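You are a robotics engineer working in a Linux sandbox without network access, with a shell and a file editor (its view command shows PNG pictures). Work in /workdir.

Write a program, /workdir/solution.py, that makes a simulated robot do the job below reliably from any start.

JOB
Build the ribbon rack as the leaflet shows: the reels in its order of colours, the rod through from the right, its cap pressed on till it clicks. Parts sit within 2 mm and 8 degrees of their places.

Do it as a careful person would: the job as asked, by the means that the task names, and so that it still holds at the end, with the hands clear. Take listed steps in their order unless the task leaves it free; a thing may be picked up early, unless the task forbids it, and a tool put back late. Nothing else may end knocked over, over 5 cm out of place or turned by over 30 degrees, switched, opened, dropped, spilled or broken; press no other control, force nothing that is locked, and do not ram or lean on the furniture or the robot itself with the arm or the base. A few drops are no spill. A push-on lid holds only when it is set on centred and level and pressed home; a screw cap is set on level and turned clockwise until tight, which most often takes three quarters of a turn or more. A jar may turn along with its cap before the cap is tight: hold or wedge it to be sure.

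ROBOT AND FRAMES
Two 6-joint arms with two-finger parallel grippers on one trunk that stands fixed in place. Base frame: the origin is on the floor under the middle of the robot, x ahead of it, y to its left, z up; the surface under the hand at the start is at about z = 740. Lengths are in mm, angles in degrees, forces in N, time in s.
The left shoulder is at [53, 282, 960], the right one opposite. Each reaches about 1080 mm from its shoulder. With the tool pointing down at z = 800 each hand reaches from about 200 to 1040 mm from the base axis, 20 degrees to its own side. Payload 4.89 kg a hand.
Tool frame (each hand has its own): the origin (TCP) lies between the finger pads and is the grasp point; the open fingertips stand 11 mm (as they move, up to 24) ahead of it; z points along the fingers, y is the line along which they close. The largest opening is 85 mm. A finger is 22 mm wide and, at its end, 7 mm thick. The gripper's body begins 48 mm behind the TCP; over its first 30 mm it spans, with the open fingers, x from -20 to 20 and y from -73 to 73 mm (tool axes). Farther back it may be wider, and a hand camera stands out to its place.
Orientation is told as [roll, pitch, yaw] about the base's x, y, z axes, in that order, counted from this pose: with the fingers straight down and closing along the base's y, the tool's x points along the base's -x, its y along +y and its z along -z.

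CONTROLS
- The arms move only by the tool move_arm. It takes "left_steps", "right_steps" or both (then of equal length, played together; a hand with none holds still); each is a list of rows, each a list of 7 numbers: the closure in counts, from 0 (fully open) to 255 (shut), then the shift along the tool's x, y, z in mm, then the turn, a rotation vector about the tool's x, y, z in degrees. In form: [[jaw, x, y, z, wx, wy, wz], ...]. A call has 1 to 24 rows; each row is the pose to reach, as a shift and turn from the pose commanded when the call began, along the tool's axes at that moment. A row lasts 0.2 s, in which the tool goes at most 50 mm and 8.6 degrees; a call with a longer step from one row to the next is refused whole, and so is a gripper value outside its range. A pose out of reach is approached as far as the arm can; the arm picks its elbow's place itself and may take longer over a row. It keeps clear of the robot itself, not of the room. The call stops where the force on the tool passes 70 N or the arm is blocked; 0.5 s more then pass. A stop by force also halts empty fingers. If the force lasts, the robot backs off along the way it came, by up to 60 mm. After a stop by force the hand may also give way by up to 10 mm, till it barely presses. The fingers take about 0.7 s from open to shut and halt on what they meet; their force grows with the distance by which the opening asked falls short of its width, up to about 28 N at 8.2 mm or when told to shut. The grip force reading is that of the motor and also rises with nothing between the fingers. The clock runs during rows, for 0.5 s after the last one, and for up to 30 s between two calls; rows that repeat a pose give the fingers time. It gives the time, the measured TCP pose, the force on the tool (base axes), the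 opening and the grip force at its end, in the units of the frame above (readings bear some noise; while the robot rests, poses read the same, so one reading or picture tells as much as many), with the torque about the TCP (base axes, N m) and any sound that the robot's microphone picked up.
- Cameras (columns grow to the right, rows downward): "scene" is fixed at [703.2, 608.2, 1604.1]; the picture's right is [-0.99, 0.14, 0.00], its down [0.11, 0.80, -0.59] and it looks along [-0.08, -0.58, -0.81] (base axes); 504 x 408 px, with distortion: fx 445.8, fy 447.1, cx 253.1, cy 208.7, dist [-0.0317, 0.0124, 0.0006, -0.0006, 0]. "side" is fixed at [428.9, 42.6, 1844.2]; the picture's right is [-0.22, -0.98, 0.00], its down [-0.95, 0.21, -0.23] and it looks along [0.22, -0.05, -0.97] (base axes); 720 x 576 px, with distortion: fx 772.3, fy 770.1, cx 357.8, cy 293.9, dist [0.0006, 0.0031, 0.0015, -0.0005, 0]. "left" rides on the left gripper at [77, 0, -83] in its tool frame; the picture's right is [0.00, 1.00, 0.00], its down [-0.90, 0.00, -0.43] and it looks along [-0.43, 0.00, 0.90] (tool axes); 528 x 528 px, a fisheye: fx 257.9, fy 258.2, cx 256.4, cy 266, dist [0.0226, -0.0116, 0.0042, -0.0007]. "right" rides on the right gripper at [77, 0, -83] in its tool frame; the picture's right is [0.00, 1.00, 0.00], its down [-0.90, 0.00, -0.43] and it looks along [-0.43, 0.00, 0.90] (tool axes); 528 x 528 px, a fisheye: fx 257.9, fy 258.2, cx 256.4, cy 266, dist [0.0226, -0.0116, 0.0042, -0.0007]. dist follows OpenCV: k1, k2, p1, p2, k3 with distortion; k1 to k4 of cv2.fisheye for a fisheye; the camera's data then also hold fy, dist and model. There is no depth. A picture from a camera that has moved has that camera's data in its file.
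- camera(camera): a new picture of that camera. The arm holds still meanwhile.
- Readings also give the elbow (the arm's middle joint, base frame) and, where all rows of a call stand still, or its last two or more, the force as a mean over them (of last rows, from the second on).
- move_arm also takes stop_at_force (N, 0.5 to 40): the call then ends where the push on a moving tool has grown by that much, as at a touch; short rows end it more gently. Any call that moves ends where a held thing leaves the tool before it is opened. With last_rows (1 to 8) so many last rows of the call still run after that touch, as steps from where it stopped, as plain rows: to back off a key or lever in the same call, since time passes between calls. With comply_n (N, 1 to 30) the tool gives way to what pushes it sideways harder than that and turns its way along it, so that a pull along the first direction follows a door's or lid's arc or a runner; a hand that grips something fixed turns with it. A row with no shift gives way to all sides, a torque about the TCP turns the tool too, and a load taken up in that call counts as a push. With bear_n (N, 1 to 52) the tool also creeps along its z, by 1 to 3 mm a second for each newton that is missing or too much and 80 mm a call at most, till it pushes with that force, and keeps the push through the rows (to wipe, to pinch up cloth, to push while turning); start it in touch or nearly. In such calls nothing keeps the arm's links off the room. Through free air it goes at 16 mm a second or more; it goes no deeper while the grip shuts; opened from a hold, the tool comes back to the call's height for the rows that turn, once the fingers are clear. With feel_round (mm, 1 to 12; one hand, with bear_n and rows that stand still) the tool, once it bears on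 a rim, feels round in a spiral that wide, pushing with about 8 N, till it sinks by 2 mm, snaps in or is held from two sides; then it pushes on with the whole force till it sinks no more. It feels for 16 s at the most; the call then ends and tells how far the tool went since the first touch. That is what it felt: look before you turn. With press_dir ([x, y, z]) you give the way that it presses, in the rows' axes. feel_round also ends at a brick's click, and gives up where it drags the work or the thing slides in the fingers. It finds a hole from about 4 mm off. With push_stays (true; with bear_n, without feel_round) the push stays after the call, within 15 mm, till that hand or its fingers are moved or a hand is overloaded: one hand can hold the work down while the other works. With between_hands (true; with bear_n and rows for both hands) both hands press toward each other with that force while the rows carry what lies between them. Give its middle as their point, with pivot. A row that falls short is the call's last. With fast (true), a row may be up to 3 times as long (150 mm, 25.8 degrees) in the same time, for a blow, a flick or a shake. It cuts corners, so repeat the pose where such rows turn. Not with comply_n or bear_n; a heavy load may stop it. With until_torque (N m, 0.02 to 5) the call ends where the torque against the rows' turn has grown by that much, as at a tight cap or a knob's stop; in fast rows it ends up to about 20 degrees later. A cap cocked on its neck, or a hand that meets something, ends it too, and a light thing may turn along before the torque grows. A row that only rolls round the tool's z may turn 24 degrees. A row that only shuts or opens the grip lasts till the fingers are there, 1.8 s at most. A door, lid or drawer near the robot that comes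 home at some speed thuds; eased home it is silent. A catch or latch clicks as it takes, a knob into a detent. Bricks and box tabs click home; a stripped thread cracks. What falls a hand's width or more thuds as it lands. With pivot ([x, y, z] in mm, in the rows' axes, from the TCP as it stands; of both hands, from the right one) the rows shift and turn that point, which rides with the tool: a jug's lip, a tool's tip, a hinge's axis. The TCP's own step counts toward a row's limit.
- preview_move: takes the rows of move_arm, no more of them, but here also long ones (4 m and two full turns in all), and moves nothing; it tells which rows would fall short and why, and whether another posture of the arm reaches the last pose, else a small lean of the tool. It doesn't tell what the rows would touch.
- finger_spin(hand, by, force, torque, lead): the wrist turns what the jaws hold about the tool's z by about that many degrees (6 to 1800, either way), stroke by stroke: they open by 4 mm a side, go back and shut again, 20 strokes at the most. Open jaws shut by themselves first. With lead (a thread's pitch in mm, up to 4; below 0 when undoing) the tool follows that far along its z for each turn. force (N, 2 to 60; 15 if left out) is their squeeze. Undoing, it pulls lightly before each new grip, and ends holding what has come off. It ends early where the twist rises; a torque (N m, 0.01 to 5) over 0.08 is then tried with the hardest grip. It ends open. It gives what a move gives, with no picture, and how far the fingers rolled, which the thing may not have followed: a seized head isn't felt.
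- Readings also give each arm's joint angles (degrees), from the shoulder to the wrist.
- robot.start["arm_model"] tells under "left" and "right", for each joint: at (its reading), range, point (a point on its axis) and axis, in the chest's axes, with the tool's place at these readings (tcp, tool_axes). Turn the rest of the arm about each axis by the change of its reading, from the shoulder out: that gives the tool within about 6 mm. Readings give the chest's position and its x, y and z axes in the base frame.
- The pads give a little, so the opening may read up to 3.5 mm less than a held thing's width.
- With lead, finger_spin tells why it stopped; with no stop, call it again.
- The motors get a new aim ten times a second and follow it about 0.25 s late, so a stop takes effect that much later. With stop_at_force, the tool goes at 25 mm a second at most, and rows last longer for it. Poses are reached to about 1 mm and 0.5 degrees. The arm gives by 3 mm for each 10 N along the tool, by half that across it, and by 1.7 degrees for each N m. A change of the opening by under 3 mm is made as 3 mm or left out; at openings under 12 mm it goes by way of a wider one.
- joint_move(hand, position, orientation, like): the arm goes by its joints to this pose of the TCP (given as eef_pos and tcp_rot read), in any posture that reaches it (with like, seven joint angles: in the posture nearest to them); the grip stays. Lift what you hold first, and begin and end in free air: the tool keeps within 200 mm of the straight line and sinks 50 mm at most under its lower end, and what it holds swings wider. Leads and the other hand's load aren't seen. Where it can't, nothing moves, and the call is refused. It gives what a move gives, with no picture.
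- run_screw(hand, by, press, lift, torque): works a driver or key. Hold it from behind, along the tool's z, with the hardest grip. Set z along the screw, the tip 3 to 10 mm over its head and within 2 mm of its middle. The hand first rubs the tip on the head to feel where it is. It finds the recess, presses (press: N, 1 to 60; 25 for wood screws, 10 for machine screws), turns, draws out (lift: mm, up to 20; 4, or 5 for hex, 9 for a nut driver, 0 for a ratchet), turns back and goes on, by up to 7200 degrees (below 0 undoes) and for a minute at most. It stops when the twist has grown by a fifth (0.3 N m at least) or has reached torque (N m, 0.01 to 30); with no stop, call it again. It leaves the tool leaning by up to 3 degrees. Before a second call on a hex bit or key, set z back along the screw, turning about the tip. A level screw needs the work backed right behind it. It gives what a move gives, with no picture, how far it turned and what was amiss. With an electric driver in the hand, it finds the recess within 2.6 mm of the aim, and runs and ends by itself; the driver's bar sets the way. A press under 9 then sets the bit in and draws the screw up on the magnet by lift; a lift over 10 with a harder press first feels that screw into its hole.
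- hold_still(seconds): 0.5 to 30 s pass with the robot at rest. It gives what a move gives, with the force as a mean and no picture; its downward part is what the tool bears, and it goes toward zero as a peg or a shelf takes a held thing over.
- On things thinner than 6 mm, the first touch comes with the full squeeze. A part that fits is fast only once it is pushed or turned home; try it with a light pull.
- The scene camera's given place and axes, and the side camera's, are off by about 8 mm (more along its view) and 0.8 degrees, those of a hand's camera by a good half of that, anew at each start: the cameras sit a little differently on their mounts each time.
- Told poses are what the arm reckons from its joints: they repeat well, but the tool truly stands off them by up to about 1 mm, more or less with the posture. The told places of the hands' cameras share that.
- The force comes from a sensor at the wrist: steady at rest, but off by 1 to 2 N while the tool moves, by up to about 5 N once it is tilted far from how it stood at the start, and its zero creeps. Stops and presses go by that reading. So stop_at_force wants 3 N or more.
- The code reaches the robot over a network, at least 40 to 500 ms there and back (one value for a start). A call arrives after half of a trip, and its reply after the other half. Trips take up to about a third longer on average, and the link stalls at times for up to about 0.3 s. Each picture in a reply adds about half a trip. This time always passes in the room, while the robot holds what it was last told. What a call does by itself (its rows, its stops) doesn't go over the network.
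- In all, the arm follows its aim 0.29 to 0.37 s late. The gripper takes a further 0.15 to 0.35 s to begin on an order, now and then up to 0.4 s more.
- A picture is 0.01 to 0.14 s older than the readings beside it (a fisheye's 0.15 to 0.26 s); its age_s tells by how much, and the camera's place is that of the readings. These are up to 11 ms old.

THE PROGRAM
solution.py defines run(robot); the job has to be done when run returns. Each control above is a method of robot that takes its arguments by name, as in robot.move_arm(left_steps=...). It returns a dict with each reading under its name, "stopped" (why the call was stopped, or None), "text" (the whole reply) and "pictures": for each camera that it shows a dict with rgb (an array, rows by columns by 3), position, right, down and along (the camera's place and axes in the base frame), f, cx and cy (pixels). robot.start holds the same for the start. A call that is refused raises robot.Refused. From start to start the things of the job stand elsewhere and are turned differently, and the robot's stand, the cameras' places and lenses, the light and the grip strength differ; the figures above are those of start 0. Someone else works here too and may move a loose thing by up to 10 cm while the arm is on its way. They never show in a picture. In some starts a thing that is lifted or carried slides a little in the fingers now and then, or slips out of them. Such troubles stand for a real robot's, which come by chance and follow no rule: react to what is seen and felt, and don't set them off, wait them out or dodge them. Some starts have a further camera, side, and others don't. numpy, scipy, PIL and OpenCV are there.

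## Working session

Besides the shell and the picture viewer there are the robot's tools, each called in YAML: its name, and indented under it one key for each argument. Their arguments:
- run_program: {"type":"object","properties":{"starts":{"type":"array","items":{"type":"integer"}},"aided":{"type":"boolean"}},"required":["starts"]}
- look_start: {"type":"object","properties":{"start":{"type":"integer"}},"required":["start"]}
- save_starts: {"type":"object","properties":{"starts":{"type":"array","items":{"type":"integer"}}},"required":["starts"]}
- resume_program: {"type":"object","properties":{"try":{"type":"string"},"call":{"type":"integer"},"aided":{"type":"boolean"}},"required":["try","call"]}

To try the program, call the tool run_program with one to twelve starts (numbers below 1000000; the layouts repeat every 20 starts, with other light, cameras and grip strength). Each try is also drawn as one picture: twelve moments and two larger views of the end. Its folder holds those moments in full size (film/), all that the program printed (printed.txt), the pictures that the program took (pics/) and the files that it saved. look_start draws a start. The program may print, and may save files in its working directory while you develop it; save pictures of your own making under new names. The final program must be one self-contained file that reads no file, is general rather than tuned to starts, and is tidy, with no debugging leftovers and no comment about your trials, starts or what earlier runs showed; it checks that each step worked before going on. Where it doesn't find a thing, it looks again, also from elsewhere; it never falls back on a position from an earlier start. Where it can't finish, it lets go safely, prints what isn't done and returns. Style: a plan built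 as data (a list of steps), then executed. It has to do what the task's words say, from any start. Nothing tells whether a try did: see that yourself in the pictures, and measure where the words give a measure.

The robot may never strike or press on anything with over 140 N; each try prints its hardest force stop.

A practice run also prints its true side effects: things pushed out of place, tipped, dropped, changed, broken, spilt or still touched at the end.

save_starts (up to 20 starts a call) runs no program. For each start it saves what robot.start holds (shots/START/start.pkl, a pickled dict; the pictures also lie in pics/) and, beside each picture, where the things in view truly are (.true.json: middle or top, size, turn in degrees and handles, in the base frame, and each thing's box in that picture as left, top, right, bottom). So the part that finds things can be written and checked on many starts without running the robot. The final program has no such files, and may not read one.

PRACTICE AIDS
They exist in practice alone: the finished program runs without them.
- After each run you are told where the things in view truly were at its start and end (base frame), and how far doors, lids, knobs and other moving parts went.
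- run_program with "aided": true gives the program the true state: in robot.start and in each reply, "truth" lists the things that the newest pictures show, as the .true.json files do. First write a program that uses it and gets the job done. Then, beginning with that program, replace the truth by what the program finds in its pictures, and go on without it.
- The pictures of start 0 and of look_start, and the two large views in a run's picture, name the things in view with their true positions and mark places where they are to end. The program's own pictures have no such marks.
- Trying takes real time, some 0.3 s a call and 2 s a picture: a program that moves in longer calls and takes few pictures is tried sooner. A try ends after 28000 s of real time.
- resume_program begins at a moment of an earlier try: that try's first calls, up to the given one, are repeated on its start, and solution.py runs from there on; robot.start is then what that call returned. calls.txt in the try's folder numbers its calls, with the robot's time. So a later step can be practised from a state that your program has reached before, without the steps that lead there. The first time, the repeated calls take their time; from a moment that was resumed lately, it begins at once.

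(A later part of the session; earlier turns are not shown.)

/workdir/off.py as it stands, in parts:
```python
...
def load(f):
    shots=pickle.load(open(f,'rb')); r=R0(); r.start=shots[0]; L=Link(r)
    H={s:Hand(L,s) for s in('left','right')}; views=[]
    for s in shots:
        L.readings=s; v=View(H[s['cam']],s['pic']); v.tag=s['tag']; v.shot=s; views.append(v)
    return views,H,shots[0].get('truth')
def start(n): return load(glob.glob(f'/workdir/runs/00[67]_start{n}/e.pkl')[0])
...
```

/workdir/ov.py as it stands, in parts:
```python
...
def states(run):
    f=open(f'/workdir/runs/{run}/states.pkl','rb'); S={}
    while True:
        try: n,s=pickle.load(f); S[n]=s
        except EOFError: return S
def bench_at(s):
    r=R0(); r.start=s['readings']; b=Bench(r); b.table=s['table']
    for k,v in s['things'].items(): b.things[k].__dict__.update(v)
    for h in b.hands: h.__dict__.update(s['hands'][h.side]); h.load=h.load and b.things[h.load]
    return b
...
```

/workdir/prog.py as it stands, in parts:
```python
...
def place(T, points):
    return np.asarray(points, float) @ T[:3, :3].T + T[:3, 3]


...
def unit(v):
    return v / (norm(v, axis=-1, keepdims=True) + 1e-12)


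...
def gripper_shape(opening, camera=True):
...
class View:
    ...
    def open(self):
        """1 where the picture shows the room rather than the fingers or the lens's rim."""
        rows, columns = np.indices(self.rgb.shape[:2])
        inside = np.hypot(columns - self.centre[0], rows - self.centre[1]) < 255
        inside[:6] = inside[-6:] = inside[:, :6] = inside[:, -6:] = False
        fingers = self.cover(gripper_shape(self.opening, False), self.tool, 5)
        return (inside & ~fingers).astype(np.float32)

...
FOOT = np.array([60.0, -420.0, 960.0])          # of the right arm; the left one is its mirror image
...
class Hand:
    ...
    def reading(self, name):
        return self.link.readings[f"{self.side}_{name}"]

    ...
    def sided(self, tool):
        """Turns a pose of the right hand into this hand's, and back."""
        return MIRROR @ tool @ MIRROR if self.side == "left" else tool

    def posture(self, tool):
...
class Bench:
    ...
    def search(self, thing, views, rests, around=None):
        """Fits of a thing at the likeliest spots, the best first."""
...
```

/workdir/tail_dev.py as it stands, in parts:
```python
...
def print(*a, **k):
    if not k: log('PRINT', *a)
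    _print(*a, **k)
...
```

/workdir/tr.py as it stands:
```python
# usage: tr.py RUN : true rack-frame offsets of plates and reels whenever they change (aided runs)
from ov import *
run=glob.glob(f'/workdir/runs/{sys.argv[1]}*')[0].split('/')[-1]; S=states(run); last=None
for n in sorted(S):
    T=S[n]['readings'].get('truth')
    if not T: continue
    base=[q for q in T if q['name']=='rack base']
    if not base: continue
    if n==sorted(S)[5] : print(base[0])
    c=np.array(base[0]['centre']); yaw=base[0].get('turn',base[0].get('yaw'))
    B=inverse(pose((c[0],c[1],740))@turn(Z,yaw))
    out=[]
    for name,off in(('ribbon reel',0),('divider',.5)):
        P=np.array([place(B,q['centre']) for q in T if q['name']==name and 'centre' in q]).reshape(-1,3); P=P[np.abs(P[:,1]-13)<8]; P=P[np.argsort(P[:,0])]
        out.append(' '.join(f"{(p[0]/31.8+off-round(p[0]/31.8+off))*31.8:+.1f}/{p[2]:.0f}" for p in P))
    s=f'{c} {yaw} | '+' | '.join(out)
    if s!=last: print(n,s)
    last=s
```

```bash
cd /workdir; export OMP_NUM_THREADS=1 OPENBLAS_NUM_THREADS=1; cat > t_z.py <<'E'
from ov import *
import re
np.set_printoptions(precision=0,suppress=True,linewidth=200)
S=states('013_start83'); b=bench_at(S[366])
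D=[]
for r in ('014_start1','014_start2'): D+=pickle.load(open(f'runs/{r}/probe.pkl','rb'))
c=collections.Counter(re.sub(r'[\d.]+','#',t)[:200] for _,_,t in D)
for k,v in c.most_common(12): print(v,repr(k))
E
python3 t_z.py
```

```text
864 'every row is in reach'
16 'right hand would fall short: row # (row #: the arm would meet the other arm; short by # mm and # degrees; no clear posture reaches the last pose from here; it does with the tool turned by [#, #, #] de'
14 'left hand would fall short: row #, #, # (row #: the arm would meet the other arm; short by # mm and # degrees; another posture of the arm reaches the last pose)'
12 'right hand would fall short: row #, # (row #: joint # at its end (# is at the shoulder); short by # mm and # degrees; another posture of the arm reaches the last pose)'
11 'left hand would fall short: row # (row #: the arm would meet the other arm; short by # mm and # degrees; no clear posture reaches the last pose from here; it does with the tool turned by [-#, #, -#] d'
9 'right hand would fall short: row # (row #: the arm would meet the other arm; short by # mm and # degrees; no clear posture reaches the last pose from here; it does with the tool turned by [-#, #, -#] '
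7 "left hand would fall short: row # (row #: the arm would meet the robot's body; short by # mm and # degrees; no clear posture reaches the last pose from here; it does with the tool turned by [-#, #, -#"
7 'right hand would fall short: row # (row #: the arm would meet the other arm; short by # mm and # degrees; no clear posture reaches the last pose from here; it does with the tool turned by [#, #, -#] d'
6 'left hand would fall short: row #, # (row #: the arm would meet the other arm; short by # mm and # degrees; another posture of the arm reaches the last pose)'
6 "right hand would fall short: row # (row #: the arm would meet the robot's body; short by # mm and # degrees; no clear posture reaches the last pose from here; it does with the tool turned by [-#, #, -"
6 'right hand would fall short: row # (row #: the arm would meet the other arm; short by # mm and # degrees; no clear posture reaches the last pose from here; it does with the tool turned by [-#, #, #] d'
5 "right hand would fall short: row # (row #: the arm would meet the robot's body; short by # mm and # degrees; no clear posture reaches the last pose from here; it does with the tool turned by [-#, #, #"
```

```bash
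cd /workdir; export OMP_NUM_THREADS=1 OPENBLAS_NUM_THREADS=1; cat > t_z.py <<'E'
from ov import *
import re
np.set_printoptions(precision=0,suppress=True,linewidth=200)
S=states('013_start83'); b=bench_at(S[366])
D=[]
for r in ('014_start1','014_start2'): D+=pickle.load(open(f'runs/{r}/probe.pkl','rb'))
ok=[];
for side,tool,t in D:
    h=getattr(b,side); p=h.posture(tool); J=p.joints*(1,1 if side=='right' else -1,1)
    if 'in reach' in t: ok.append(J)
    elif 'body' in t or 'joint' in t: print(side, h.sided(tool)[:3,3], J[1],J[2],J[3], f'{p.strain:.2f} {p.roll:.0f}', re.search(r'short: (.*?)degrees',t)[1][:110])
ok=np.array(ok)
print('ok: per y-band min x of any joint')
P=ok.reshape(-1,3)
for y in range(-700,500,100):
    m=(P[:,1]>=y)&(P[:,1]<y+100)
    if m.any(): print(y,[P[m&(P[:,2]>=z0)&(P[:,2]<z1)][:,0].min(initial=999).round() for z0,z1 in ((700,900),(900,1000),(1000,1100),(1100,1400))])
E
python3 t_z.py | cut -c1-220
```

```text
left [323. -70. 926.] [ 124.   31. 1017.] [  81.  -59. 1025.] [ 203. -116. 1025.] 0.96 54 row 6 (row 6: the arm would meet the robot's body; short by 79.0 mm and 18.0 
left [271. 122. 762.] [183. 237. 956.] [147. 150. 991.] [272.  99. 991.] 0.94 -159 row 5, 6 (row 5: joint 6 at its end (1 is at the shoulder); short by 17.0 mm and 46.0 
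left [260. 337. 787.] [ 186.  385. 1012.] [ 155.  291. 1022.] [ 282.  248. 1022.] 0.99 -166 row 5, 6 (row 5: joint 6 at its end (1 is at the shoulder); short by 20.0 mm and 43.0 
right [284. 419. 904.] [ 271.  429. 1146.] [ 232.  337. 1147.] [ 356.  285. 1147.] 0.99 -167 row 5, 6 (row 5: joint 6 at its end (1 is at the shoulder); short by 16.0 mm and 48.0 
left [271. 282. 901.] [ 165.  425. 1064.] [ 142.  345. 1120.] [ 271.  308. 1120.] 0.97 -163 row 5, 6 (row 5: joint 6 at its end (1 is at the shoulder); short by 16.0 mm and 41.0 
left [450. 303. 908.] [ 244.  359. 1023.] [206. 270. 998.] [330. 217. 998.] 0.91 85 row 6 (row 6: the arm would meet the robot's body; short by 35.0 mm and 3.0 
right [289.  97. 775.] [ 245. -120.  873.] [ 203. -150.  787.] [ 282. -258.  787.] 0.77 64 row 6 (row 6: the arm would meet the robot's body; short by 37.0 mm and 5.0 
left [466. 165. 932.] [ 246.  193. 1028.] [209. 127. 963.] [327.  62. 963.] 0.89 55 row 6 (row 6: the arm would meet the robot's body; short by 6.0 mm and 1.0 
right [ 307. -403.  928.] [ 276. -588. 1081.] [ 249. -524. 1153.] [ 125. -576. 1153.] 0.98 -111 row 6 (row 6: the arm would meet the robot's body; short by 14.0 mm and 2.0 
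right [322. 311. 789.] [216. 382. 994.] [ 181.  290. 1008.] [ 307.  243. 1008.] 0.98 -164 row 5, 6 (row 5: joint 6 at its end (1 is at the shoulder); short by 15.0 mm and 46.0 
right [280. 383. 808.] [142. 206. 900.] [129. 169. 808.] [255. 124. 808.] 0.49 -13 row 6 (row 6: the arm would meet the robot's body; short by 74.0 mm and 8.0 
left [328.  97. 836.] [170. -57. 933.] [145. -90. 842.] [ 251. -171.  842.] 0.75 -68 row 6 (row 6: the arm would meet the robot's body; short by 28.0 mm and 5.0 
right [342. 247. 922.] [ 267.  316. 1142.] [ 224.  227. 1155.] [ 345.  169. 1155.] 0.94 -158 row 5, 6 (row 5: joint 6 at its end (1 is at the shoulder); short by 14.0 mm and 51.0 
right [493. 172. 894.] [ 316.  289. 1010.] [ 266.  203. 1022.] [ 382.  136. 1022.] 0.91 55 row 6 (row 6: the arm would meet the robot's body; short by 35.0 mm and 6.0 
left [404.  10. 791.] [213. -96. 894.] [ 181. -125.  804.] [ 272. -224.  804.] 0.76 -57 row 6 (row 6: the arm would meet the robot's body; short by 43.0 mm and 8.0 
right [304. 303. 798.] [170. 144. 923.] [148.  96. 838.] [270.  41. 838.] 0.48 46 row 6 (row 6: the arm would meet the robot's body; short by 31.0 mm and 3.0 
left [ 425. -105.  780.] [203. -89. 877.] [ 164. -128.  793.] [ 259. -223.  793.] 0.77 -33 row 6 (row 6: the arm would meet the robot's body; short by 50.0 mm and 8.0 
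right [421.  16. 771.] [214.  96. 866.] [166.  17. 829.] [281. -52. 829.] 0.94 143 row 6 (row 6: the arm would meet the robot's body; short by 19.0 mm and 7.0 
right [ 325. -134.  811.] [249.  75. 906.] [214.  27. 986.] [323. -51. 986.] 0.93 -156 row 5, 6 (row 5: joint 6 at its end (1 is at the shoulder); short by 8.0 mm and 43.0 
right [309. 201. 949.] [ 304.  208. 1191.] [ 250.  124. 1192.] [ 363.   51. 1192.] 0.98 -164 row 5, 6 (row 5: joint 6 at its end (1 is at the shoulder); short by 12.0 mm and 51.0 
right [327. 166. 768.] [205.   3. 899.] [173. -41. 815.] [ 281. -120.  815.] 0.63 -47 row 6 (row 6: the arm would meet the robot's body; short by 39.0 mm and 9.0 
left [366. 298. 809.] [157. 371. 906.] [128. 276. 917.] [257. 238. 917.] 0.95 65 row 6 (row 6: the arm would meet the robot's body; short by 134.0 mm and 11.0 
right [344. -72. 828.] [145.  13. 937.] [ 97. -73. 917.] [ 215. -138.  917.] 0.93 48 row 6 (row 6: the arm would meet the robot's body; short by 26.0 mm and 5.0 
right [400.  18. 906.] [213. 143. 997.] [ 167.   57. 1019.] [ 284.   -7. 1019.] 0.96 32 row 6 (row 6: the arm would meet the robot's body; short by 37.0 mm and 13.0 
left [403. -60. 847.] [233.  80. 946.] [179.  -1. 967.] [290. -75. 967.] 0.95 85 row 6 (row 6: the arm would meet the robot's body; short by 66.0 mm and 11.0 
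right [263. 382. 896.] [ 260.  384. 1138.] [ 221.  292. 1138.] [ 344.  239. 1138.] 0.98 -165 row 5, 6 (row 5: joint 6 at its end (1 is at the shoulder); short by 17.0 mm and 50.0 
left [ 416. -400.  872.] [ 360. -615.  968.] [ 328. -570. 1051.] [ 218. -646. 1051.] 0.97 164 row 5, 6 (row 5: joint 6 at its end (1 is at the shoulder); short by 6.0 mm and 40.0 
right [ 330. -234.  770.] [247. -26. 862.] [199. -77. 933.] [ 297. -169.  933.] 0.87 44 row 6 (row 6: the arm would meet the robot's body; short by 20.0 mm and 5.0 
right [306. 315. 766.] [328. 422. 982.] [ 288.  342. 1026.] [ 408.  283. 1026.] 0.97 -162 row 5, 6 (row 5: joint 6 at its end (1 is at the shoulder); short by 17.0 mm and 54.0 
left [404. 110. 902.] [251. 271. 998.] [ 217.  201. 1061.] [ 337.  142. 1061.] 0.90 71 row 6 (row 6: the arm would meet the robot's body; short by 47.0 mm and 7.0 
left [ 344. -119.  886.] [183.  32. 985.] [ 134.  -46. 1025.] [ 248. -116. 1025.] 0.93 36 row 6 (row 6: the arm would meet the robot's body; short by 41.0 mm and 13.0 
left [437.  -6. 796.] [217.   8. 895.] [178. -42. 818.] [ 285. -123.  818.] 0.79 -15 row 6 (row 6: the arm would meet the robot's body; short by 31.0 mm and 4.0 
right [ 410. -381.  932.] [ 355. -176. 1049.] [ 261. -209. 1062.] [ 305. -335. 1062.] 0.91 68 row 6 (row 6: the arm would meet the robot's body; short by 30.0 mm and 7.0 
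right [285. 244. 817.] [112. 329. 963.] [ 88. 235. 990.] [218. 202. 990.] 0.98 -164 row 5, 6 (row 5: joint 6 at its end (1 is at the shoulder); short by 11.0 mm and 40.0 
left [323. -10. 794.] [125.  90. 892.] [ 88.  -1. 908.] [211. -52. 908.] 0.95 34 row 6 (row 6: the arm would meet the robot's body; short by 33.0 mm and 7.0 
right [282.  36. 798.] [163. 149. 975.] [ 125.   62. 1006.] [ 247.    9. 1006.] 0.90 -151 row 5, 6 (row 5: joint 6 at its end (1 is at the shoulder); short by 13.0 mm and 53.0 
right [290.  32. 927.] [ 188.  141. 1117.] [ 145.   54. 1144.] [ 266.   -5. 1144.] 0.92 -154 row 5, 6 (row 5: joint 6 at its end (1 is at the shoulder); short by 11.0 mm and 51.0 
right [319. 348. 781.] [154. 201. 880.] [138. 159. 791.] [263. 111. 791.] 0.48 63 row 6 (row 6: the arm would meet the robot's body; short by 80.0 mm and 10.0 
right [319. 156. 830.] [296. 378. 924.] [ 277.  338. 1014.] [ 398.  280. 1014.] 0.97 -164 row 5, 6 (row 5: joint 6 at its end (1 is at the shoulder); short by 11.0 mm and 48.0 
right [265. 132. 771.] [197. -50. 915.] [157. -97. 837.] [ 259. -184.  837.] 0.75 14 row 6 (row 6: the arm would meet the robot's body; short by 25.0 mm and 4.0 
right [375.  66. 942.] [ 189.  179. 1049.] [ 148.   90. 1071.] [ 270.   34. 1071.] 0.93 43 row 6 (row 6: the arm would meet the robot's body; short by 41.0 mm and 11.0 
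right [310. 270. 794.] [149. 129. 907.] [129.  83. 821.] [253.  30. 821.] 0.49 -2 row 6 (row 6: the arm would meet the robot's body; short by 45.0 mm and 5.0 
left [297. 164. 796.] [208. -39. 893.] [181. -71. 802.] [ 283. -158.  802.] 0.66 34 row 6 (row 6: the arm would meet the robot's body; short by 54.0 mm and 6.0 
left [325.  82. 768.] [ 230. -116.  869.] [ 194. -145.  780.] [ 276. -250.  780.] 0.76 54 row 6 (row 6: the arm would meet the robot's body; short by 57.0 mm and 6.0 
right [293. 137. 825.] [ 239.  224. 1045.] [ 195.  137. 1068.] [ 314.   76. 1068.] 0.94 -158 row 5, 6 (row 5: joint 6 at its end (1 is at the shoulder); short by 14.0 mm and 52.0 
left [ 271. -121.  775.] [125. -10. 932.] [ 79. -97. 951.] [ 198. -159.  951.] 0.85 50 row 6 (row 6: the arm would meet the robot's body; short by 22.0 mm and 3.0 
right [280. -33. 801.] [304. 110. 995.] [ 253.   44. 1050.] [ 358.  -39. 1050.] 1.00 -168 row 5, 6 (row 5: joint 6 at its end (1 is at the shoulder); short by 11.0 mm and 48.0 
left [369. -49. 765.] [ 171. -106.  893.] [ 131. -149.  811.] [ 229. -241.  811.] 0.87 17 row 6 (row 6: the arm would meet the robot's body; short by 47.0 mm and 6.0 
right [373. 253. 870.] [226. 416. 973.] [ 201.  348. 1043.] [ 327.  302. 1043.] 0.97 -163 row 5, 6 (row 5: joint 6 at its end (1 is at the shoulder); short by 10.0 mm and 38.0 
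right [331. 414. 763.] [206. 240. 875.] [187. 197. 787.] [309. 142. 787.] 0.60 28 row 6 (row 6: the arm would meet the robot's body; short by 63.0 mm and 5.0 
left [270.  97. 788.] [ 74.  -5. 887.] [ 56. -53. 802.] [ 181. -101.  802.] 0.66 47 row 6 (row 6: the arm would meet the robot's body; short by 70.0 mm and 8.0 
ok: per y-band min x of any joint
-700 [np.float64(999.0), np.float64(244.0), np.float64(189.0), np.float64(150.0)]
-600 [np.float64(403.0), np.float64(283.0), np.float64(243.0), np.float64(134.0)]
-500 [np.float64(430.0), np.float64(319.0), np.float64(288.0), np.float64(86.0)]
-400 [np.float64(258.0), np.float64(284.0), np.float64(277.0), np.float64(128.0)]
-300 [np.float64(219.0), np.float64(213.0), np.float64(197.0), np.float64(160.0)]
-200 [np.float64(122.0), np.float64(83.0), np.float64(80.0), np.float64(102.0)]
-100 [np.float64(110.0), np.float64(38.0), np.float64(64.0), np.float64(138.0)]
0 [np.float64(51.0), np.float64(38.0), np.float64(98.0), np.float64(151.0)]
100 [np.float64(181.0), np.float64(77.0), np.float64(61.0), np.float64(127.0)]
200 [np.float64(146.0), np.float64(152.0), np.float64(152.0), np.float64(163.0)]
300 [np.float64(197.0), np.float64(184.0), np.float64(172.0), np.float64(194.0)]
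400 [np.float64(293.0), np.float64(215.0), np.float64(204.0), np.float64(320.0)]
```

```bash
cd /workdir; export OMP_NUM_THREADS=1 OPENBLAS_NUM_THREADS=1; cat > t_z.py <<'E'
from ov import *
import re
np.set_printoptions(precision=0,suppress=True,linewidth=200)
S=states('013_start83'); b=bench_at(S[366])
D=[]
for r in ('014_start1','014_start2'): D+=pickle.load(open(f'runs/{r}/probe.pkl','rb'))
D.append(('left',bench_at(S[369]).left.tool,"short: (body degrees"))
def feats(h,tool):
    J=h.posture(tool).joints; end=J[3]; elbow=3*J[4]-2*end; foot=FOOT*(1,1 if h.side=='right' else -1,1)
    s=np.linspace(0,1,30)[:,None]
    fore=end+s*(elbow-end); upper=foot+s*(elbow-foot)
    P=place(tool,gripper_shape(85).points)
    d=lambda A,B: norm(A[:,None]-B[None],axis=2).min()
    side=unit(J[2]-J[3])
    return np.array([d(P,fore),d(P,upper),d(J[:4],upper),d(P,fore+side*-20),d(P,fore+side*20)])
F=[];L=[]
for side,tool,t in D:
    h=getattr(b,side)
    if 'in reach' in t or 'body' in t: F.append(feats(h,tool)); L.append('body' in t)
F=np.array(F);L=np.array(L)
print(np.sort(F[~L],0)[:12].T)
print(F[L][np.argsort(F[L][:,0])].T)
print(F[-1])
E
python3 t_z.py | cut -c1-220
```

```text
[[ 37.  38.  38.  48.  49.  54.  54.  55.  57.  57.  58.  59.]
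 [175. 195. 210. 212. 215. 216. 221. 226. 228. 230. 231. 233.]
 [227. 227. 227. 228. 228. 228. 229. 229. 229. 229. 229. 229.]
 [ 34.  39.  41.  50.  55.  58.  58.  59.  59.  59.  59.  60.]
 [ 44.  46.  47.  48.  54.  54.  55.  57.  57.  58.  58.  59.]]
[[ 46.  49.  52.  52.  52.  53.  53.  54.  56.  57.  57.  58.  58.  59.  60.  61.  62.  78.  94.  96. 102. 105. 114. 117. 118. 123. 126. 129. 130. 137. 137. 143. 153. 155.]
 [336. 439. 386. 383. 429. 408. 336. 318. 272. 375. 444. 416. 253. 314. 450. 400. 297. 318. 292. 249. 398. 270. 290. 371. 364. 375. 381. 398. 343. 316. 283. 331. 292. 168.]
 [297. 392. 342. 335. 383. 370. 285. 312. 250. 359. 392. 392. 276. 334. 392. 390. 300. 263. 307. 257. 385. 271. 283. 369. 362. 367. 370. 381. 326. 300. 267. 291. 270. 232.]
 [ 45.  47.  51.  48.  51.  48.  52.  50.  54.  63.  56.  57.  59.  64.  61.  60.  62.  78. 101. 113. 106. 122. 131. 132. 133. 138. 141. 144. 146. 153. 154. 159. 170. 171.]
 [ 55.  58.  59.  63.  61.  63.  60.  63.  64.  55.  64.  65.  64.  60.  65.  67.  68.  82.  79.  80.  97.  89.  99. 104. 103. 109. 111. 114. 115. 121. 120. 127. 136. 138.]]
[102. 398. 385. 106.  97.]
```

```bash
cd /workdir; export OMP_NUM_THREADS=1 OPENBLAS_NUM_THREADS=1; cat >> t_z.py <<'E'
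print('----')
rows=[]
for side,tool,t in D:
    h=getattr(b,side)
    if not('in reach' in t or 'body' in t): continue
    J=h.posture(tool).joints*(1,1 if side=='right' else -1,1); f=feats(h,tool)
    elbow=3*J[4]-2*J[3]; link=unit(J[1]-J[2]); fore=unit(J[3]-elbow); z=h.sided(tool)[:3,2]; sd=unit(J[2]-J[3])
    ang=np.degrees(np.arccos(link@fore))
    rows.append(('body' in t, f[0], ang, np.degrees(np.arcsin(z@sd)), J[2], J[3]))
for r in sorted(rows,key=lambda r:-r[2])[:60]: print(r[0], *[np.round(x) for x in r[1:]])
print()
for r in rows:
    if r[0] and r[2]<sorted(x[2] for x in rows)[-60]: print(r[0], *[np.round(x) for x in r[1:]])
E
python3 t_z.py | sed -n '/----/,$p' | cut -c1-220
```

```text
----
False 86.0 177.0 -20.0 [ 219. -230.  772.] [ 258. -358.  772.]
True 137.0 168.0 24.0 [ 194. -145.  780.] [ 276. -250.  780.]
True 105.0 164.0 -12.0 [ 181. -125.  804.] [ 272. -224.  804.]
True 153.0 163.0 38.0 [ 203. -150.  787.] [ 282. -258.  787.]
True 96.0 161.0 -26.0 [ 131. -149.  811.] [ 229. -241.  811.]
False 92.0 160.0 -31.0 [ 213. -185.  834.] [ 277. -303.  834.]
True 58.0 159.0 -44.0 [ 164. -128.  793.] [ 259. -223.  793.]
False 94.0 159.0 -31.0 [ 299. -204.  824.] [ 339. -332.  824.]
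True 114.0 158.0 -8.0 [145. -90. 842.] [ 251. -171.  842.]
True 137.0 157.0 15.0 [181. -71. 802.] [ 283. -158.  802.]
False 106.0 156.0 -19.0 [ 232. -116.  804.] [ 314. -221.  804.]
False 98.0 155.0 -24.0 [ 251. -175.  874.] [ 311. -295.  874.]
False 122.0 154.0 -3.0 [ 232. -157.  897.] [ 302. -271.  897.]
True 94.0 151.0 -37.0 [ 56. -53. 802.] [ 181. -101.  802.]
False 105.0 151.0 -22.0 [ 122. -131.  897.] [ 226. -215.  897.]
False 76.0 149.0 -35.0 [ 290. -187.  864.] [ 339. -312.  864.]
False 130.0 148.0 3.0 [ 269. -118.  847.] [ 344. -229.  847.]
False 123.0 147.0 -5.0 [196. -90. 852.] [ 292. -184.  852.]
False 129.0 147.0 1.0 [225.   6. 780.] [330. -77. 780.]
True 143.0 145.0 16.0 [157. -97. 837.] [ 259. -184.  837.]
False 103.0 144.0 -32.0 [  83. -128.  901.] [ 197. -198.  901.]
True 130.0 143.0 -0.0 [173. -41. 815.] [ 281. -120.  815.]
False 95.0 142.0 -42.0 [ 208. -184.  869.] [ 273. -301.  869.]
False 170.0 138.0 48.0 [ 222. -173.  876.] [ 288. -290.  876.]
False 112.0 137.0 -25.0 [ 93. -43. 930.] [ 214. -101.  930.]
False 132.0 137.0 -1.0 [241. -11. 841.] [342. -99. 841.]
True 59.0 137.0 -50.0 [178. -42. 818.] [ 285. -123.  818.]
False 132.0 136.0 -1.0 [ 285. -118.  917.] [ 357. -231.  917.]
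False 131.0 136.0 -3.0 [ 194. -136.  961.] [ 279. -239.  961.]
False 128.0 136.0 -6.0 [132.  -7. 939.] [250. -71. 939.]
False 151.0 136.0 22.0 [231.  -6. 818.] [334. -91. 818.]
False 111.0 135.0 -28.0 [235. -99. 908.] [ 321. -202.  908.]
False 152.0 135.0 23.0 [ 212. -177.  920.] [ 279. -293.  920.]
False 134.0 134.0 0.0 [288.  -6. 879.] [ 382. -101.  879.]
False 111.0 133.0 -29.0 [ 297. -243.  922.] [ 320. -375.  922.]
False 137.0 131.0 4.0 [ 282. -230.  932.] [ 313. -360.  932.]
True 118.0 130.0 -22.0 [129.  83. 821.] [253.  30. 821.]
False 115.0 130.0 -27.0 [ 262. -170.  926.] [ 321. -290.  926.]
False 77.0 130.0 -49.0 [ 198. -142.  917.] [ 280. -247.  917.]
False 136.0 130.0 1.0 [ 343. -413.  922.] [ 283. -532.  922.]
False 166.0 130.0 40.0 [284. -99. 851.] [ 361. -209.  851.]
False 136.0 129.0 1.0 [197. -47. 967.] [ 300. -133.  967.]
False 144.0 129.0 11.0 [ 197. -107.  975.] [ 289. -204.  975.]
False 60.0 128.0 -51.0 [ 198. -110.  868.] [ 289. -209.  868.]
False 138.0 128.0 4.0 [197.  43. 886.] [310. -29. 886.]
False 122.0 128.0 -17.0 [ 214. -173.  906.] [ 282. -289.  906.]
True 123.0 127.0 -17.0 [129. 169. 808.] [255. 124. 808.]
False 120.0 126.0 -18.0 [110. -63. 899.] [ 226. -130.  899.]
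False 149.0 126.0 18.0 [185. -46. 955.] [ 290. -130.  955.]
True 117.0 125.0 -25.0 [138. 159. 791.] [263. 111. 791.]
True 126.0 125.0 -13.0 [148.  96. 838.] [270.  41. 838.]
False 151.0 125.0 20.0 [187. -90. 930.] [ 284. -182.  930.]
False 163.0 124.0 37.0 [ 261. -101.  917.] [ 342. -208.  917.]
False 106.0 124.0 -35.0 [285. -82. 907.] [ 366. -189.  907.]
False 120.0 123.0 -14.0 [285.  37. 925.] [385. -52. 925.]
False 124.0 123.0 -12.0 [ 234. -199.  922.] [ 287. -322.  922.]
False 168.0 123.0 43.0 [ 293. -220.  959.] [ 328. -349.  959.]
False 169.0 123.0 45.0 [ 249. -114.  937.] [ 328. -222.  937.]
False 115.0 123.0 -29.0 [ 253. -115.  877.] [ 332. -224.  877.]
False 66.0 123.0 -55.0 [ 277. -148.  887.] [ 341. -265.  887.]

True 46.0 55.0 -68.0 [  81.  -59. 1025.] [ 203. -116. 1025.]
True 60.0 44.0 -61.0 [206. 270. 998.] [330. 217. 998.]
True 61.0 90.0 -58.0 [209. 127. 963.] [327.  62. 963.]
True 155.0 16.0 24.0 [ 249. -524. 1153.] [ 125. -576. 1153.]
True 57.0 28.0 -61.0 [ 266.  203. 1022.] [ 382.  136. 1022.]
True 57.0 99.0 -65.0 [166.  17. 829.] [281. -52. 829.]
True 49.0 31.0 -66.0 [128. 276. 917.] [257. 238. 917.]
True 53.0 91.0 -63.0 [ 97. -73. 917.] [ 215. -138.  917.]
True 53.0 38.0 -67.0 [ 167.   57. 1019.] [ 284.   -7. 1019.]
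True 52.0 50.0 -65.0 [179.  -1. 967.] [290. -75. 967.]
True 62.0 29.0 -57.0 [199. -77. 933.] [ 297. -169.  933.]
True 58.0 7.0 -59.0 [ 217.  201. 1061.] [ 337.  142. 1061.]
True 54.0 34.0 -63.0 [ 134.  -46. 1025.] [ 248. -116. 1025.]
True 56.0 48.0 -61.0 [ 261. -209. 1062.] [ 305. -335. 1062.]
True 52.0 63.0 -66.0 [ 88.  -1. 908.] [211. -52. 908.]
True 52.0 29.0 -63.0 [ 148.   90. 1071.] [ 270.   34. 1071.]
True 78.0 66.0 -49.0 [ 79. -97. 951.] [ 198. -159.  951.]
True 129.0 118.0 -10.0 [187. 197. 787.] [309. 142. 787.]
True 102.0 105.0 -36.0 [168.  97. 861.] [288.  37. 861.]
```

```bash
cd /workdir; export OMP_NUM_THREADS=1 OPENBLAS_NUM_THREADS=1; cat > t_z.py <<'E'
from ov import *
import re
np.set_printoptions(precision=0,suppress=True,linewidth=200)
S=states('013_start83'); b=bench_at(S[366])
st=pickle.load(open('shots/1/start.pkl','rb'))
for s in('left','right'): print([ (j['at'],j['range']) for j in st['arm_model'][s]['joints']] if 'joints' in st['arm_model'][s] else st['arm_model'][s])
pairs={'left':[], 'right':[]}
for run in sorted(glob.glob('runs/013*')):
  S=states(run.split('/')[-1])
  for n in sorted(S)[::3]:
    b=bench_at(S[n])
    for h in b.hands: pairs[h.side].append((h.posture(h.tool).roll, h.reading('joint angles')[-1]))
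for s in pairs:
    P=np.array(pairs[s]); P=P[np.argsort(P[:,0])]; print(s,P[:3].tolist(),P[-3:].tolist())
D=[]
for r in ('014_start1','014_start2'): D+=pickle.load(open(f'runs/{r}/probe.pkl','rb'))
R=[(round(getattr(b,s).posture(t).roll), 'joint' in x) for s,t,x in D if 'in reach' in x or 'joint' in x]
print(sorted(R)[:40]); print(sorted(R)[-20:])
print([x for s,t,x in D if 'joint' in x][:2])
E
python3 t_z.py | cut -c1-900
```

```text
{'at': [-7.08, 13.07, 0.0, 84.65, 97.7, 90.06, -7.05], 'range': [[-170.0, 170.0], [-95.0, 112.0], [0.0, 0.0], [2.0, 164.0], [-66.0, 273.0], [-170.0, 170.0], [-175.0, 175.0]], 'point': [[60.0, 420.0, 0.0], [77.0, 283.1, 0.0], [77.0, 283.1, 0.0], [156.2, 424.9, 414.0], [541.7, 472.8, 361.3], [557.4, 346.7, 361.3], [656.6, 359.2, 261.3]], 'axis': [[0.0, 0.0, -1.0], [-0.1232, 0.9924, 0.0], [0.0, 0.0, 0.0], [-0.1232, 0.9924, 0.0], [0.1232, -0.9924, 0.0], [0.9924, 0.1232, -0.0004], [0.0005, -0.001, 1.0]], 'slides': [False, False, False, False, False, False, False], 'tcp': [656.5, 359.3, 119.2], 'tool_axes': [[-1.0, -0.0004, 0.0005], [-0.0004, 1.0, 0.001], [-0.0005, 0.001, -1.0]]}
{'at': [13.94, 5.94, 0.0, 98.63, 104.6, 89.99, 13.88], 'range': [[-170.0, 170.0], [-95.0, 112.0], [0.0, 0.0], [2.0, 164.0], [-66.0, 273.0], [-170.0, 170.0], [-175.0, 175.0]], 'point': [[60.0, -420.0, 0.0], [26.8, -286.1, 0.0], [26.8, -286.1, 0.0], [101.0, -402.6, 422.7], [469.2, -311.2, 324.1], [438.6, -188.0, 324.1], [535.7, -163.9, 224.1]], 'axis': [[0.0, 0.0, 1.0], [-0.2408, 0.9706, 0.0], [0.0, 0.0, 0.0], [-0.2408, 0.9706, 0.0], [0.2408, -0.9706, 0.0], [-0.9706, -0.2408, -0.0004], [0.0003, 0.0003, -1.0]], 'slides': [False, False, False, False, False, False, False], 'tcp': [535.8, -163.8, 82.1], 'tool_axes': [[-1.0, -0.001, -0.0003], [-0.001, 1.0, 0.0003], [0.0003, 0.0003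, -1.0]]}
left [[-110.92862361002922, -110.9], [-107.99067692397249, -108.0], [-107.56627833025502, -107.6]] [[117.96637174592247, 118.0], [122.10170208493155, 122.1], [122.1246954081057, 122.1]]
right [[-101.86016521492185, -101.9], [-101.76696720448379, -101.8], [-101.54644199383993, -101.7]] [[126.52911751580343, 126.6], [127.68779931478394, 127.6], [127.88481143111584, 127.8]]
[(-168, False), (-168, True), (-167, True), (-166, True), (-165, True), (-164, True), (-164, True), (-164, True), (-164, True), (-163, True), (-163, True), (-162, True), (-159, True), (-158, True), (-158, True), (-156, False), (-156, True), (-155, False), (-155, False), (-154, False), (-154, False), (-154, False), (-154, True), (-153, False), (-151, False), (-151, True), (-149, False), (-146, False), (-145, False), (-143, False), (-143, False), (-143, False), (-139, False), (-139, False), (-137, False), (-135, False), (-133, False), (-133, False), (-131, False), (-131, False)]
[(157, False), (157, False), (157, False), (159, False), (159, False), (159, False), (160, False), (161, False), (162, False), (162, False), (163, False), (164, False), (164, False), (164, True), (166, False), (166, False), (167, False), (167, False), (168, False), (168, False)]
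['left hand would fall short: row 5, 6 (row 5: joint 6 at its end (1 is at the shoulder); short by 17.0 mm and 46.0 degrees; another posture of the arm reaches the last pose)', 'left hand would fall short: row 5, 6 (row 5: joint 6 at its end (1 is at the shoulder); short by 20.0 mm and 43.0 degrees; another posture of the arm reaches the last pose)']
```

```bash
cd /workdir; awk '/STEP rod/{f=1} f' runs/013_start82/log.txt | cut -c1-180 | head -60; echo; for s in 81 83 84 85 86 87 88; do echo == $s; grep -E "in_rack (rod|cap|ruler)|heard" runs/013_start$s/log.txt | cut -c1-200 | grep -v "\[\] " ; done
```

```text
[266 634s] STEP rod cpu 102
[266 634s]   grip rod right c1.5 t0/0 s88
[268 643s]   sight rod m1.38 q0.50 n52 moved[ 0.1 -1.9 -0. ] 0.1deg cpu0.2 
[270 647s]   sight rod m1.51 q0.64 n57 moved[-0.2 -0.5  0. ] 0.1deg cpu0.2 
[271 650s]   fingers right 0 -> 7.6
[277 661s]   held rod m1.29 q0.75 n172 moved[ 0.   1.4 -1.6] 0.2deg cpu0.5  w 7.6
[277 661s]   sight base m1.31 q0.78 n1240 moved[0.1 0.3 0.3] 0.3deg cpu1.3 err[-0.1  0.1 -0.6]
[283 672s]   held rod m1.24 q0.72 n161 moved[-0.   0.7  0.4] 0.1deg cpu0.5  w 7.6
[283 672s]   sight base m1.30 q0.77 n1198 moved[-0.5  0.2  0.8] 0.2deg cpu1.3 err[-0.3  0.2 -0.3]
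[288 682s]   sight base m1.49 q0.76 n873 moved[ 0.1 -0.2 -0.4] 0.1deg cpu0.5 err[ 0.   0.1 -0.7]
[290 686s]   sight base m1.45 q0.75 n861 moved[-0.  -0.3 -0.1] 0.1deg cpu0.5 err[ 0.   0.2 -0.8]
[292 690s]   sight base m1.39 q0.67 n768 moved[ 0.1 -0.4 -0.2] 0.3deg cpu0.5 err[-0.1 -0.1 -0.7]
[294 694s]   sight base m1.33 q0.66 n760 moved[ 0.1 -0.1 -0.1] 0.2deg cpu0.5 err[-0.2 -0.1 -0.6]
[295 697s]   fingers right 14 -> 14.5
[306 725s]   sight base m1.39 q0.75 n1386 moved[-0.2  0.1  0.7] 0.2deg cpu1.0 err[-0.4  0.1  0.1]
[306 725s]   in_rack rod 2 q0.77 n59 [ 2.6  0.  -0. ]
[306 725s] PRINT rod: the rod does not sit in its place
[308 732s] STEP rod cpu 116
[315 752s]   sight base m1.39 q0.74 n1374 moved[0.1 0.1 0.2] 0.1deg cpu1.0 err[-0.4  0.2  0.1]
[315 752s]   in_rack rod 2 q0.82 n63 [ 2.4  0.  -0. ]
[315 752s] PRINT rod: the rod does not sit in its place
[317 759s] STEP rod cpu 120
[324 779s]   sight base m1.38 q0.74 n1367 moved[0.1 0.1 0.2] 0.2deg cpu1.0 err[-0.3  0.3  0. ]
[324 779s]   in_rack rod 2 q0.77 n59 [ 2.3  0.  -0. ]
[324 779s] PRINT rod: the rod does not sit in its place
[326 786s] STEP rod cpu 124
[333 806s]   sight base m1.39 q0.75 n1384 moved[-0.  -0.2  0.2] 0.2deg cpu1.0 err[-0.4  0.3  0.1]
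[333 806s]   in_rack rod 2 q0.79 n61 [ 2.3  0.  -0. ]
[333 806s] PRINT rod: the rod does not sit in its place
[335 812s] STEP rod cpu 128
[342 832s]   sight base m1.38 q0.75 n1383 moved[ 0.  -0.2  0.1] 0.2deg cpu1.1 err[-0.4  0.1  0.1]
[342 832s]   in_rack rod 2 q0.78 n60 [1.5 0.  0. ]
[342 832s] STEP cap cpu 132
[342 832s]   grip cap left c6.1 t56/34 s0
[345 847s]   sight cap m1.42 q0.65 n32 moved[ 0.6  0.4 -0.4] 0.0deg cpu0.1 
[347 850s]   sight cap m1.72 q0.85 n34 moved[ 0.3 -0.2 -0.2] 0.0deg cpu0.1 
[348 852s]   grip cap left c6.2 t49/41 s0
[350 855s]   sight cap m1.49 q0.63 n31 moved[ 0.5 -0.  -0.3] 0.0deg cpu0.1 
[352 859s]   sight cap m1.54 q0.91 n31 moved[-1.6 -0.1  0.5] 0.0deg cpu0.2 
[354 863s]   fingers left 0 -> 20.7
[360 881s]   held cap m1.70 q0.95 n19 moved[ 0.  -0.1 -2.1] 0.4deg cpu0.1  w 20.7
[360 881s]   sight base m1.37 q0.76 n517 moved[ 0.7 -0.1  0.8] 0.2deg cpu0.6 err[0.3 0.  0.9]
[362 883s]   held cap m1.75 q1.00 n20 moved[ 0.   0.  -0.7] 0.2deg cpu0.1  w 20.7
[362 883s]   sight base m1.37 q0.75 n528 moved[ 0.  -0.2  0. ] 0.1deg cpu0.6 err[ 0.2 -0.1  1. ]
[365 891s]   fingers left 28 -> 28.1
[369 899s]   ! stopped in row 7 (left hand): the force on the tool changed by as much as w [] ('left', array([675.1, 155.4, 804. ]), array([1.9, 3.7, 0.1]))
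[370 900s]   !  [] ('left', array([675.6, 157.3, 804.2]), array([1.8, 1.9, 0.6])) ('right', array([ 674.5, -146.1,  802.9]), array([0.2, 2.1, 0.2]))
[371 901s]   !  [] ('left', array([675.3, 156.3, 803.8]), array([1.6, 1.8, 0.2])) ('right', array([ 674.9, -145. ,  802.8]), array([0. , 2.3, 0.4]))
[372 902s]   !  [] ('left', array([675.3, 156.4, 803.9]), array([1.3, 1.6, 0.3])) ('right', array([ 674.9, -145.1,  802.8]), array([0.1, 2. , 0.2]))
[373 904s]   !  [] ('left', array([674.9, 155.7, 804.1]), array([1.1, 1.9, 0.6])) ('right', array([ 674. , -143.9,  803. ]), array([0.2, 1. , 0.1]))
[374 905s]   !  [] ('left', array([674.7, 155.6, 804.1]), array([1.5, 4.6, 0.4])) ('right', array([ 674.4, -143.8,  802.9]), array([ 0.2, -1.4,  0.3]))
[375 906s]   !  [] ('left', array([675.3, 155.5, 804.2]), array([1.1, 7.9, 0.9])) ('right', array([ 674.3, -143.7,  803. ]), array([ 0. , -4.5,  0.7]))
[376 907s]   !  [] ('left', array([674.8, 155.2, 804.2]), array([1.6, 8.7, 1. ])) ('right', array([ 674.3, -143.9,  803. ]), array([ 0.1, -5.3,  0.8]))
[377 908s]   !  [] ('left', array([675.2, 155.3, 804.2]), array([ 1.1, 10.7,  1.3])) ('right', array([ 674.6, -143.9,  802.8]), array([-0.1, -7.5,  1.1]))
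[378 910s]   !  ['heard: snap'] ('left', array([675.5, 154.6, 804.5]), array([ 1. , 12. ,  1.9])) ('right', array([ 675. , -143.4,  802.8]), array([-0.2, -9.1,  0.7]))
[379 911s]   !  [] ('left', array([675. , 162.4, 804.5]), array([1.6, 1.5, 0.7])) ('right', array([ 674.4, -150.6,  802.9]), array([ 0.7,  2.7, -0.2]))
[387 932s]   sight base m1.34 q0.71 n1317 moved[-0.7 -0.1 -0.8] 0.2deg cpu1.1 err[-0.6 -0.3  0.1]
[387 932s]   in_rack cap 2 q0.58 n49 [-1.4  0.3  0.1]
[387 932s] STEP ruler cpu 138
[387 932s]   grip ruler left c2.5 t0/5 s4

== 81
[299 852s]   in_rack rod 2 q0.81 n62 [ 1.2  0.  -0. ]
[326 927s]   !  ['heard: snap'] ('left', array([714.6, 141.3, 805.1]), array([ 1.7, 10.1,  1.4])) ('right', array([ 666.4, -152.5,  802.9]), array([-2.4, -9.7,  1. ]))
[335 953s]   in_rack cap 2 q0.71 n60 [-1.6  0.7  0.3]
[353 998s]   in_rack ruler 1 q0.99 n139 [-0.6  0.3  0.2]
== 83
[364 959s]   in_rack rod 2 q0.76 n58 [0.5 0.1 0. ]
== 84
[315 790s]   in_rack rod 2 q0.69 n53 [ 2. -0. -0.]
[324 817s]   in_rack rod 2 q0.80 n61 [ 0.4 -0.  -0. ]
[355 888s]   !  ['heard: snap'] ('left', array([720.4,  62.6, 804.8]), array([-2.4, 12.4,  1.9])) ('right', array([ 741.7, -234.4,  801.2]), array([  1.7, -12.5,   0.6]))
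[363 910s]   in_rack cap 2 q0.67 n57 [-1.1  0.5  0. ]
[376 947s]   in_rack ruler 1 q1.00 n142 [-0.5  0.6  0.1]
== 85
[325 767s]   in_rack rod 2 q0.70 n53 [ 0.8 -0.   0. ]
[356 838s]   !  ['heard: snap'] ('left', array([746., 218., 804.]), array([0.3, 9.5, 0.7])) ('right', array([738. , -80.2, 803.6]), array([  0.1, -10.5,   1.3]))
[365 860s]   in_rack cap 2 q0.63 n53 [-1.5  0.7  0.1]
[377 888s]   in_rack ruler 1 q1.00 n144 [0.1 0.4 0.2]
== 86
[313 742s]   in_rack rod 2 q0.74 n57 [ 0.6  0.  -0. ]
[345 813s]   !  ['heard: snap'] ('left', array([749.5, 135.3, 804.2]), array([-0.4,  9.9,  0.4])) ('right', array([ 748.1, -163.7,  803. ]), array([ 0.2, -9.1, -0.4]))
[354 836s]   in_rack cap 2 q0.66 n56 [-0.9 -0.3  0.1]
[366 865s]   in_rack ruler 1 q1.00 n143 [-0.4  0.7  0.2]
== 87
[295 738s]   in_rack rod 2 q0.79 n60 [ 1.7  0.  -0. ]
[324 808s]   !  ['heard: snap'] ('left', array([738.6, 149.8, 803.5]), array([0.9, 9.8, 1.3])) ('right', array([ 721.8, -148.5,  803.4]), array([ -1.1, -11.4,   0.2]))
[333 832s]   in_rack cap 2 q0.67 n56 [-1.3  0.4  0.2]
[345 863s]   in_rack ruler 1 q0.97 n140 [0.1 0.3 0.2]
== 88
[335 873s]   in_rack rod 2 q0.79 n59 [ 0.6  0.  -0. ]
[367 952s]   !  ['heard: snap'] ('left', array([743.2, 196.6, 805.1]), array([-0.3, 10.7,  1.1])) ('right', array([ 743.5, -102.2,  802.3]), array([ -1.3, -11.3,   1.6]))
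[376 977s]   in_rack cap 2 q0.87 n74 [-0.7  0.7  0.2]
[387 1013s]   in_rack ruler 1 q0.29 n34 [ 0.  -0.2  0.1]
[404 1057s]   in_rack ruler 1 q1.00 n141 [0.3 0.4 0.1]
```

```bash
cd /workdir; export OMP_NUM_THREADS=1 OPENBLAS_NUM_THREADS=1; for s in 81 82 83 84 85 86 87 88; do python3 tr.py 013_start$s | tail -1; done; for s in 81 82 84 85 86 87 88; do echo == $s; awk '/STEP centring/{f=1} f' runs/013_start$s/log.txt | grep in_rack | awk '{printf "%s %s %s%s%s%s; ", $4,$7,$9,$10,$11,$12}'; echo; done
```

```text
370 [676.  -6. 758.] -99.0 | +0.2/50 -0.2/50 -0.6/50 -2.0/50 -1.4/50 +0.1/50 -0.3/49 | +0.4/41 -0.0/41 -0.4/41 +0.2/41 -0.2/41 -0.6/41
422 [662.   3. 758.] -90.0 | +0.4/49 +0.6/50 -1.2/49 +0.0/50 -0.8/49 -0.6/50 -1.4/50 | +0.5/41 -0.3/41 -0.1/41 -0.9/41 +0.3/41 -0.5/41
358 [565.  14. 758.] -90.0 | +1.4/50 -0.4/49 +0.8/49 -1.0/50 -0.8/49 +1.4/50 -0.4/49 | +0.5/41 +0.7/41 +0.9/41 -0.9/41 +0.3/41 -0.5/41
391 [718. -90. 758.] -86.0 | -0.9/50 -0.7/50 -0.4/50 -0.1/49 -0.8/50 -1.5/49 -2.2/49 | +0.2/41 -0.6/41 -0.2/41 -1.0/41 -0.7/41 -0.4/41
432 [729.  66. 758.] -92.0 | -0.1/49 +0.1/50 +1.3/49 +0.5/49 -0.2/49 -0.0/49 +0.2/50 | +0.0/41 +0.2/41 +0.4/41 -0.4/41 -0.1/41 +0.1/41
393 [736. -17. 758.] -90.0 | +0.4/50 +0.6/50 -1.2/50 +0.0/49 -1.8/50 -0.6/50 -0.4/50 | +0.5/41 -0.3/41 -1.1/41 +0.1/41 +0.3/41 -0.5/41
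368 [717.  -2. 758.] -93.0 | -0.4/50 -0.2/50 -0.9/50 -1.7/50 -1.4/49 -0.2/49 -0.9/50 | -0.3/41 -0.0/41 +0.2/41 -0.5/41 -0.3/41 -0.0/41
368 [729.  45. 758.] -90.0 | +0.4/50 +0.6/49 -0.2/50 +0.0/49 -0.8/49 +0.4/50 -0.4/50 | +0.5/41 +0.7/41 -0.1/41 +0.1/41 +0.3/41 -0.5/41
== 81
red q0.77 [-0.1-0.10.3]; orange q0.84 [-0.3-0.1-0.]; yellow q0.69 [0.20.0.2]; green q0.76 [-1.3-0.0.1]; blue q0.96 [-1.10.0.1]; purple q0.91 [-0.5-0.10.]; pink q0.77 [-1.6-0.10.]; purple q0.92 [-0.4-0.10.1]; pink q0.81 [-0.-0.10.1]; 
== 82
red q0.93 [0.2-0.1-0.; orange q0.77 [0.6-0.-0.; yellow q0.84 [-1.2-0.-0.1]; green q0.74 [-1.30.2-0.1]; blue q0.83 [-2.10.1-0.2]; yellow q0.81 [-0.1-0.2-0.1]; green q0.92 [0.80.1-0.1]; blue q0.97 [0.1-0.-0.1]; purple q0.91 [-0.1-0.0.1]; pink q0.75 [-0.70.0.1]; 
== 84
red q0.95 [-0.10.10.3]; orange q0.88 [0.2-0.0.3]; yellow q0.88 [0.2-0.10.1]; green q0.84 [-1.80.1-0.2]; blue q0.98 [-0.1-0.-0.1]; yellow q0.81 [-1.30.10.]; green q0.96 [0.60.2-0.; blue q0.93 [0.1-0.-0.; purple q0.89 [-1.-0.10.1]; pink q0.87 [-1.30.0.]; 
== 85
red q0.95 [-0.2-0.1-0.1]; orange q0.89 [-0.2-0.0.1]; yellow q0.85 [-1.4-0.2-0.]; green q0.86 [-2.8-0.1-0.3]; blue q0.95 [-2.80.-0.]; yellow q0.83 [-2.-0.2-0.1]; green q0.98 [0.10.-0.1]; blue q0.93 [-0.70.0.1]; yellow q0.90 [0.7-0.-0.1]; green q0.94 [0.10.-0.2]; blue q0.92 [-0.60.10.1]; purple q0.74 [-2.80.10.1]; pink q0.77 [-0.10.10.1]; purple q0.87 [-0.20.10.]; pink q0.83 [-0.10.10.]; 
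== 86
red q0.93 [0.8-0.20.2]; orange q0.88 [0.7-0.30.2]; yellow q0.81 [-0.60.0.3]; green q0.93 [-2.20.-0.]; blue q0.95 [-0.7-0.10.2]; yellow q0.77 [-0.4-0.10.2]; green q0.94 [0.60.1-0.; blue q0.96 [-0.6-0.0.1]; purple q0.77 [-1.2-0.0.]; pink q0.83 [-1.7-0.20.2]; purple q0.82 [-1.-0.20.1]; pink q0.88 [-0.2-0.20.1]; 
== 87
red q0.85 [0.1-0.10.2]; orange q0.88 [0.10.0.4]; yellow q0.70 [-1.4-0.10.1]; green q0.88 [-0.5-0.10.1]; blue q0.92 [-0.6-0.20.]; yellow q0.73 [1.5-0.20.1]; green q0.86 [-0.5-0.10.1]; blue q0.93 [-0.6-0.2-0.1]; yellow q0.82 [-0.4-0.10.2]; green q0.89 [-0.5-0.10.1]; blue q0.91 [-0.6-0.20.]; purple q0.92 [-0.-0.10.1]; pink q0.81 [-0.7-0.10.1]; 
== 88
red q0.95 [0.1-0.20.2]; orange q0.90 [0.4-0.2-0.1]; yellow q0.86 [-0.1-0.0.3]; green q0.97 [0.1-0.1-0.1]; blue q0.90 [-0.8-0.2-0.]; purple q0.88 [-0.3-0.20.2]; pink q0.80 [-0.8-0.10.2]; 
```

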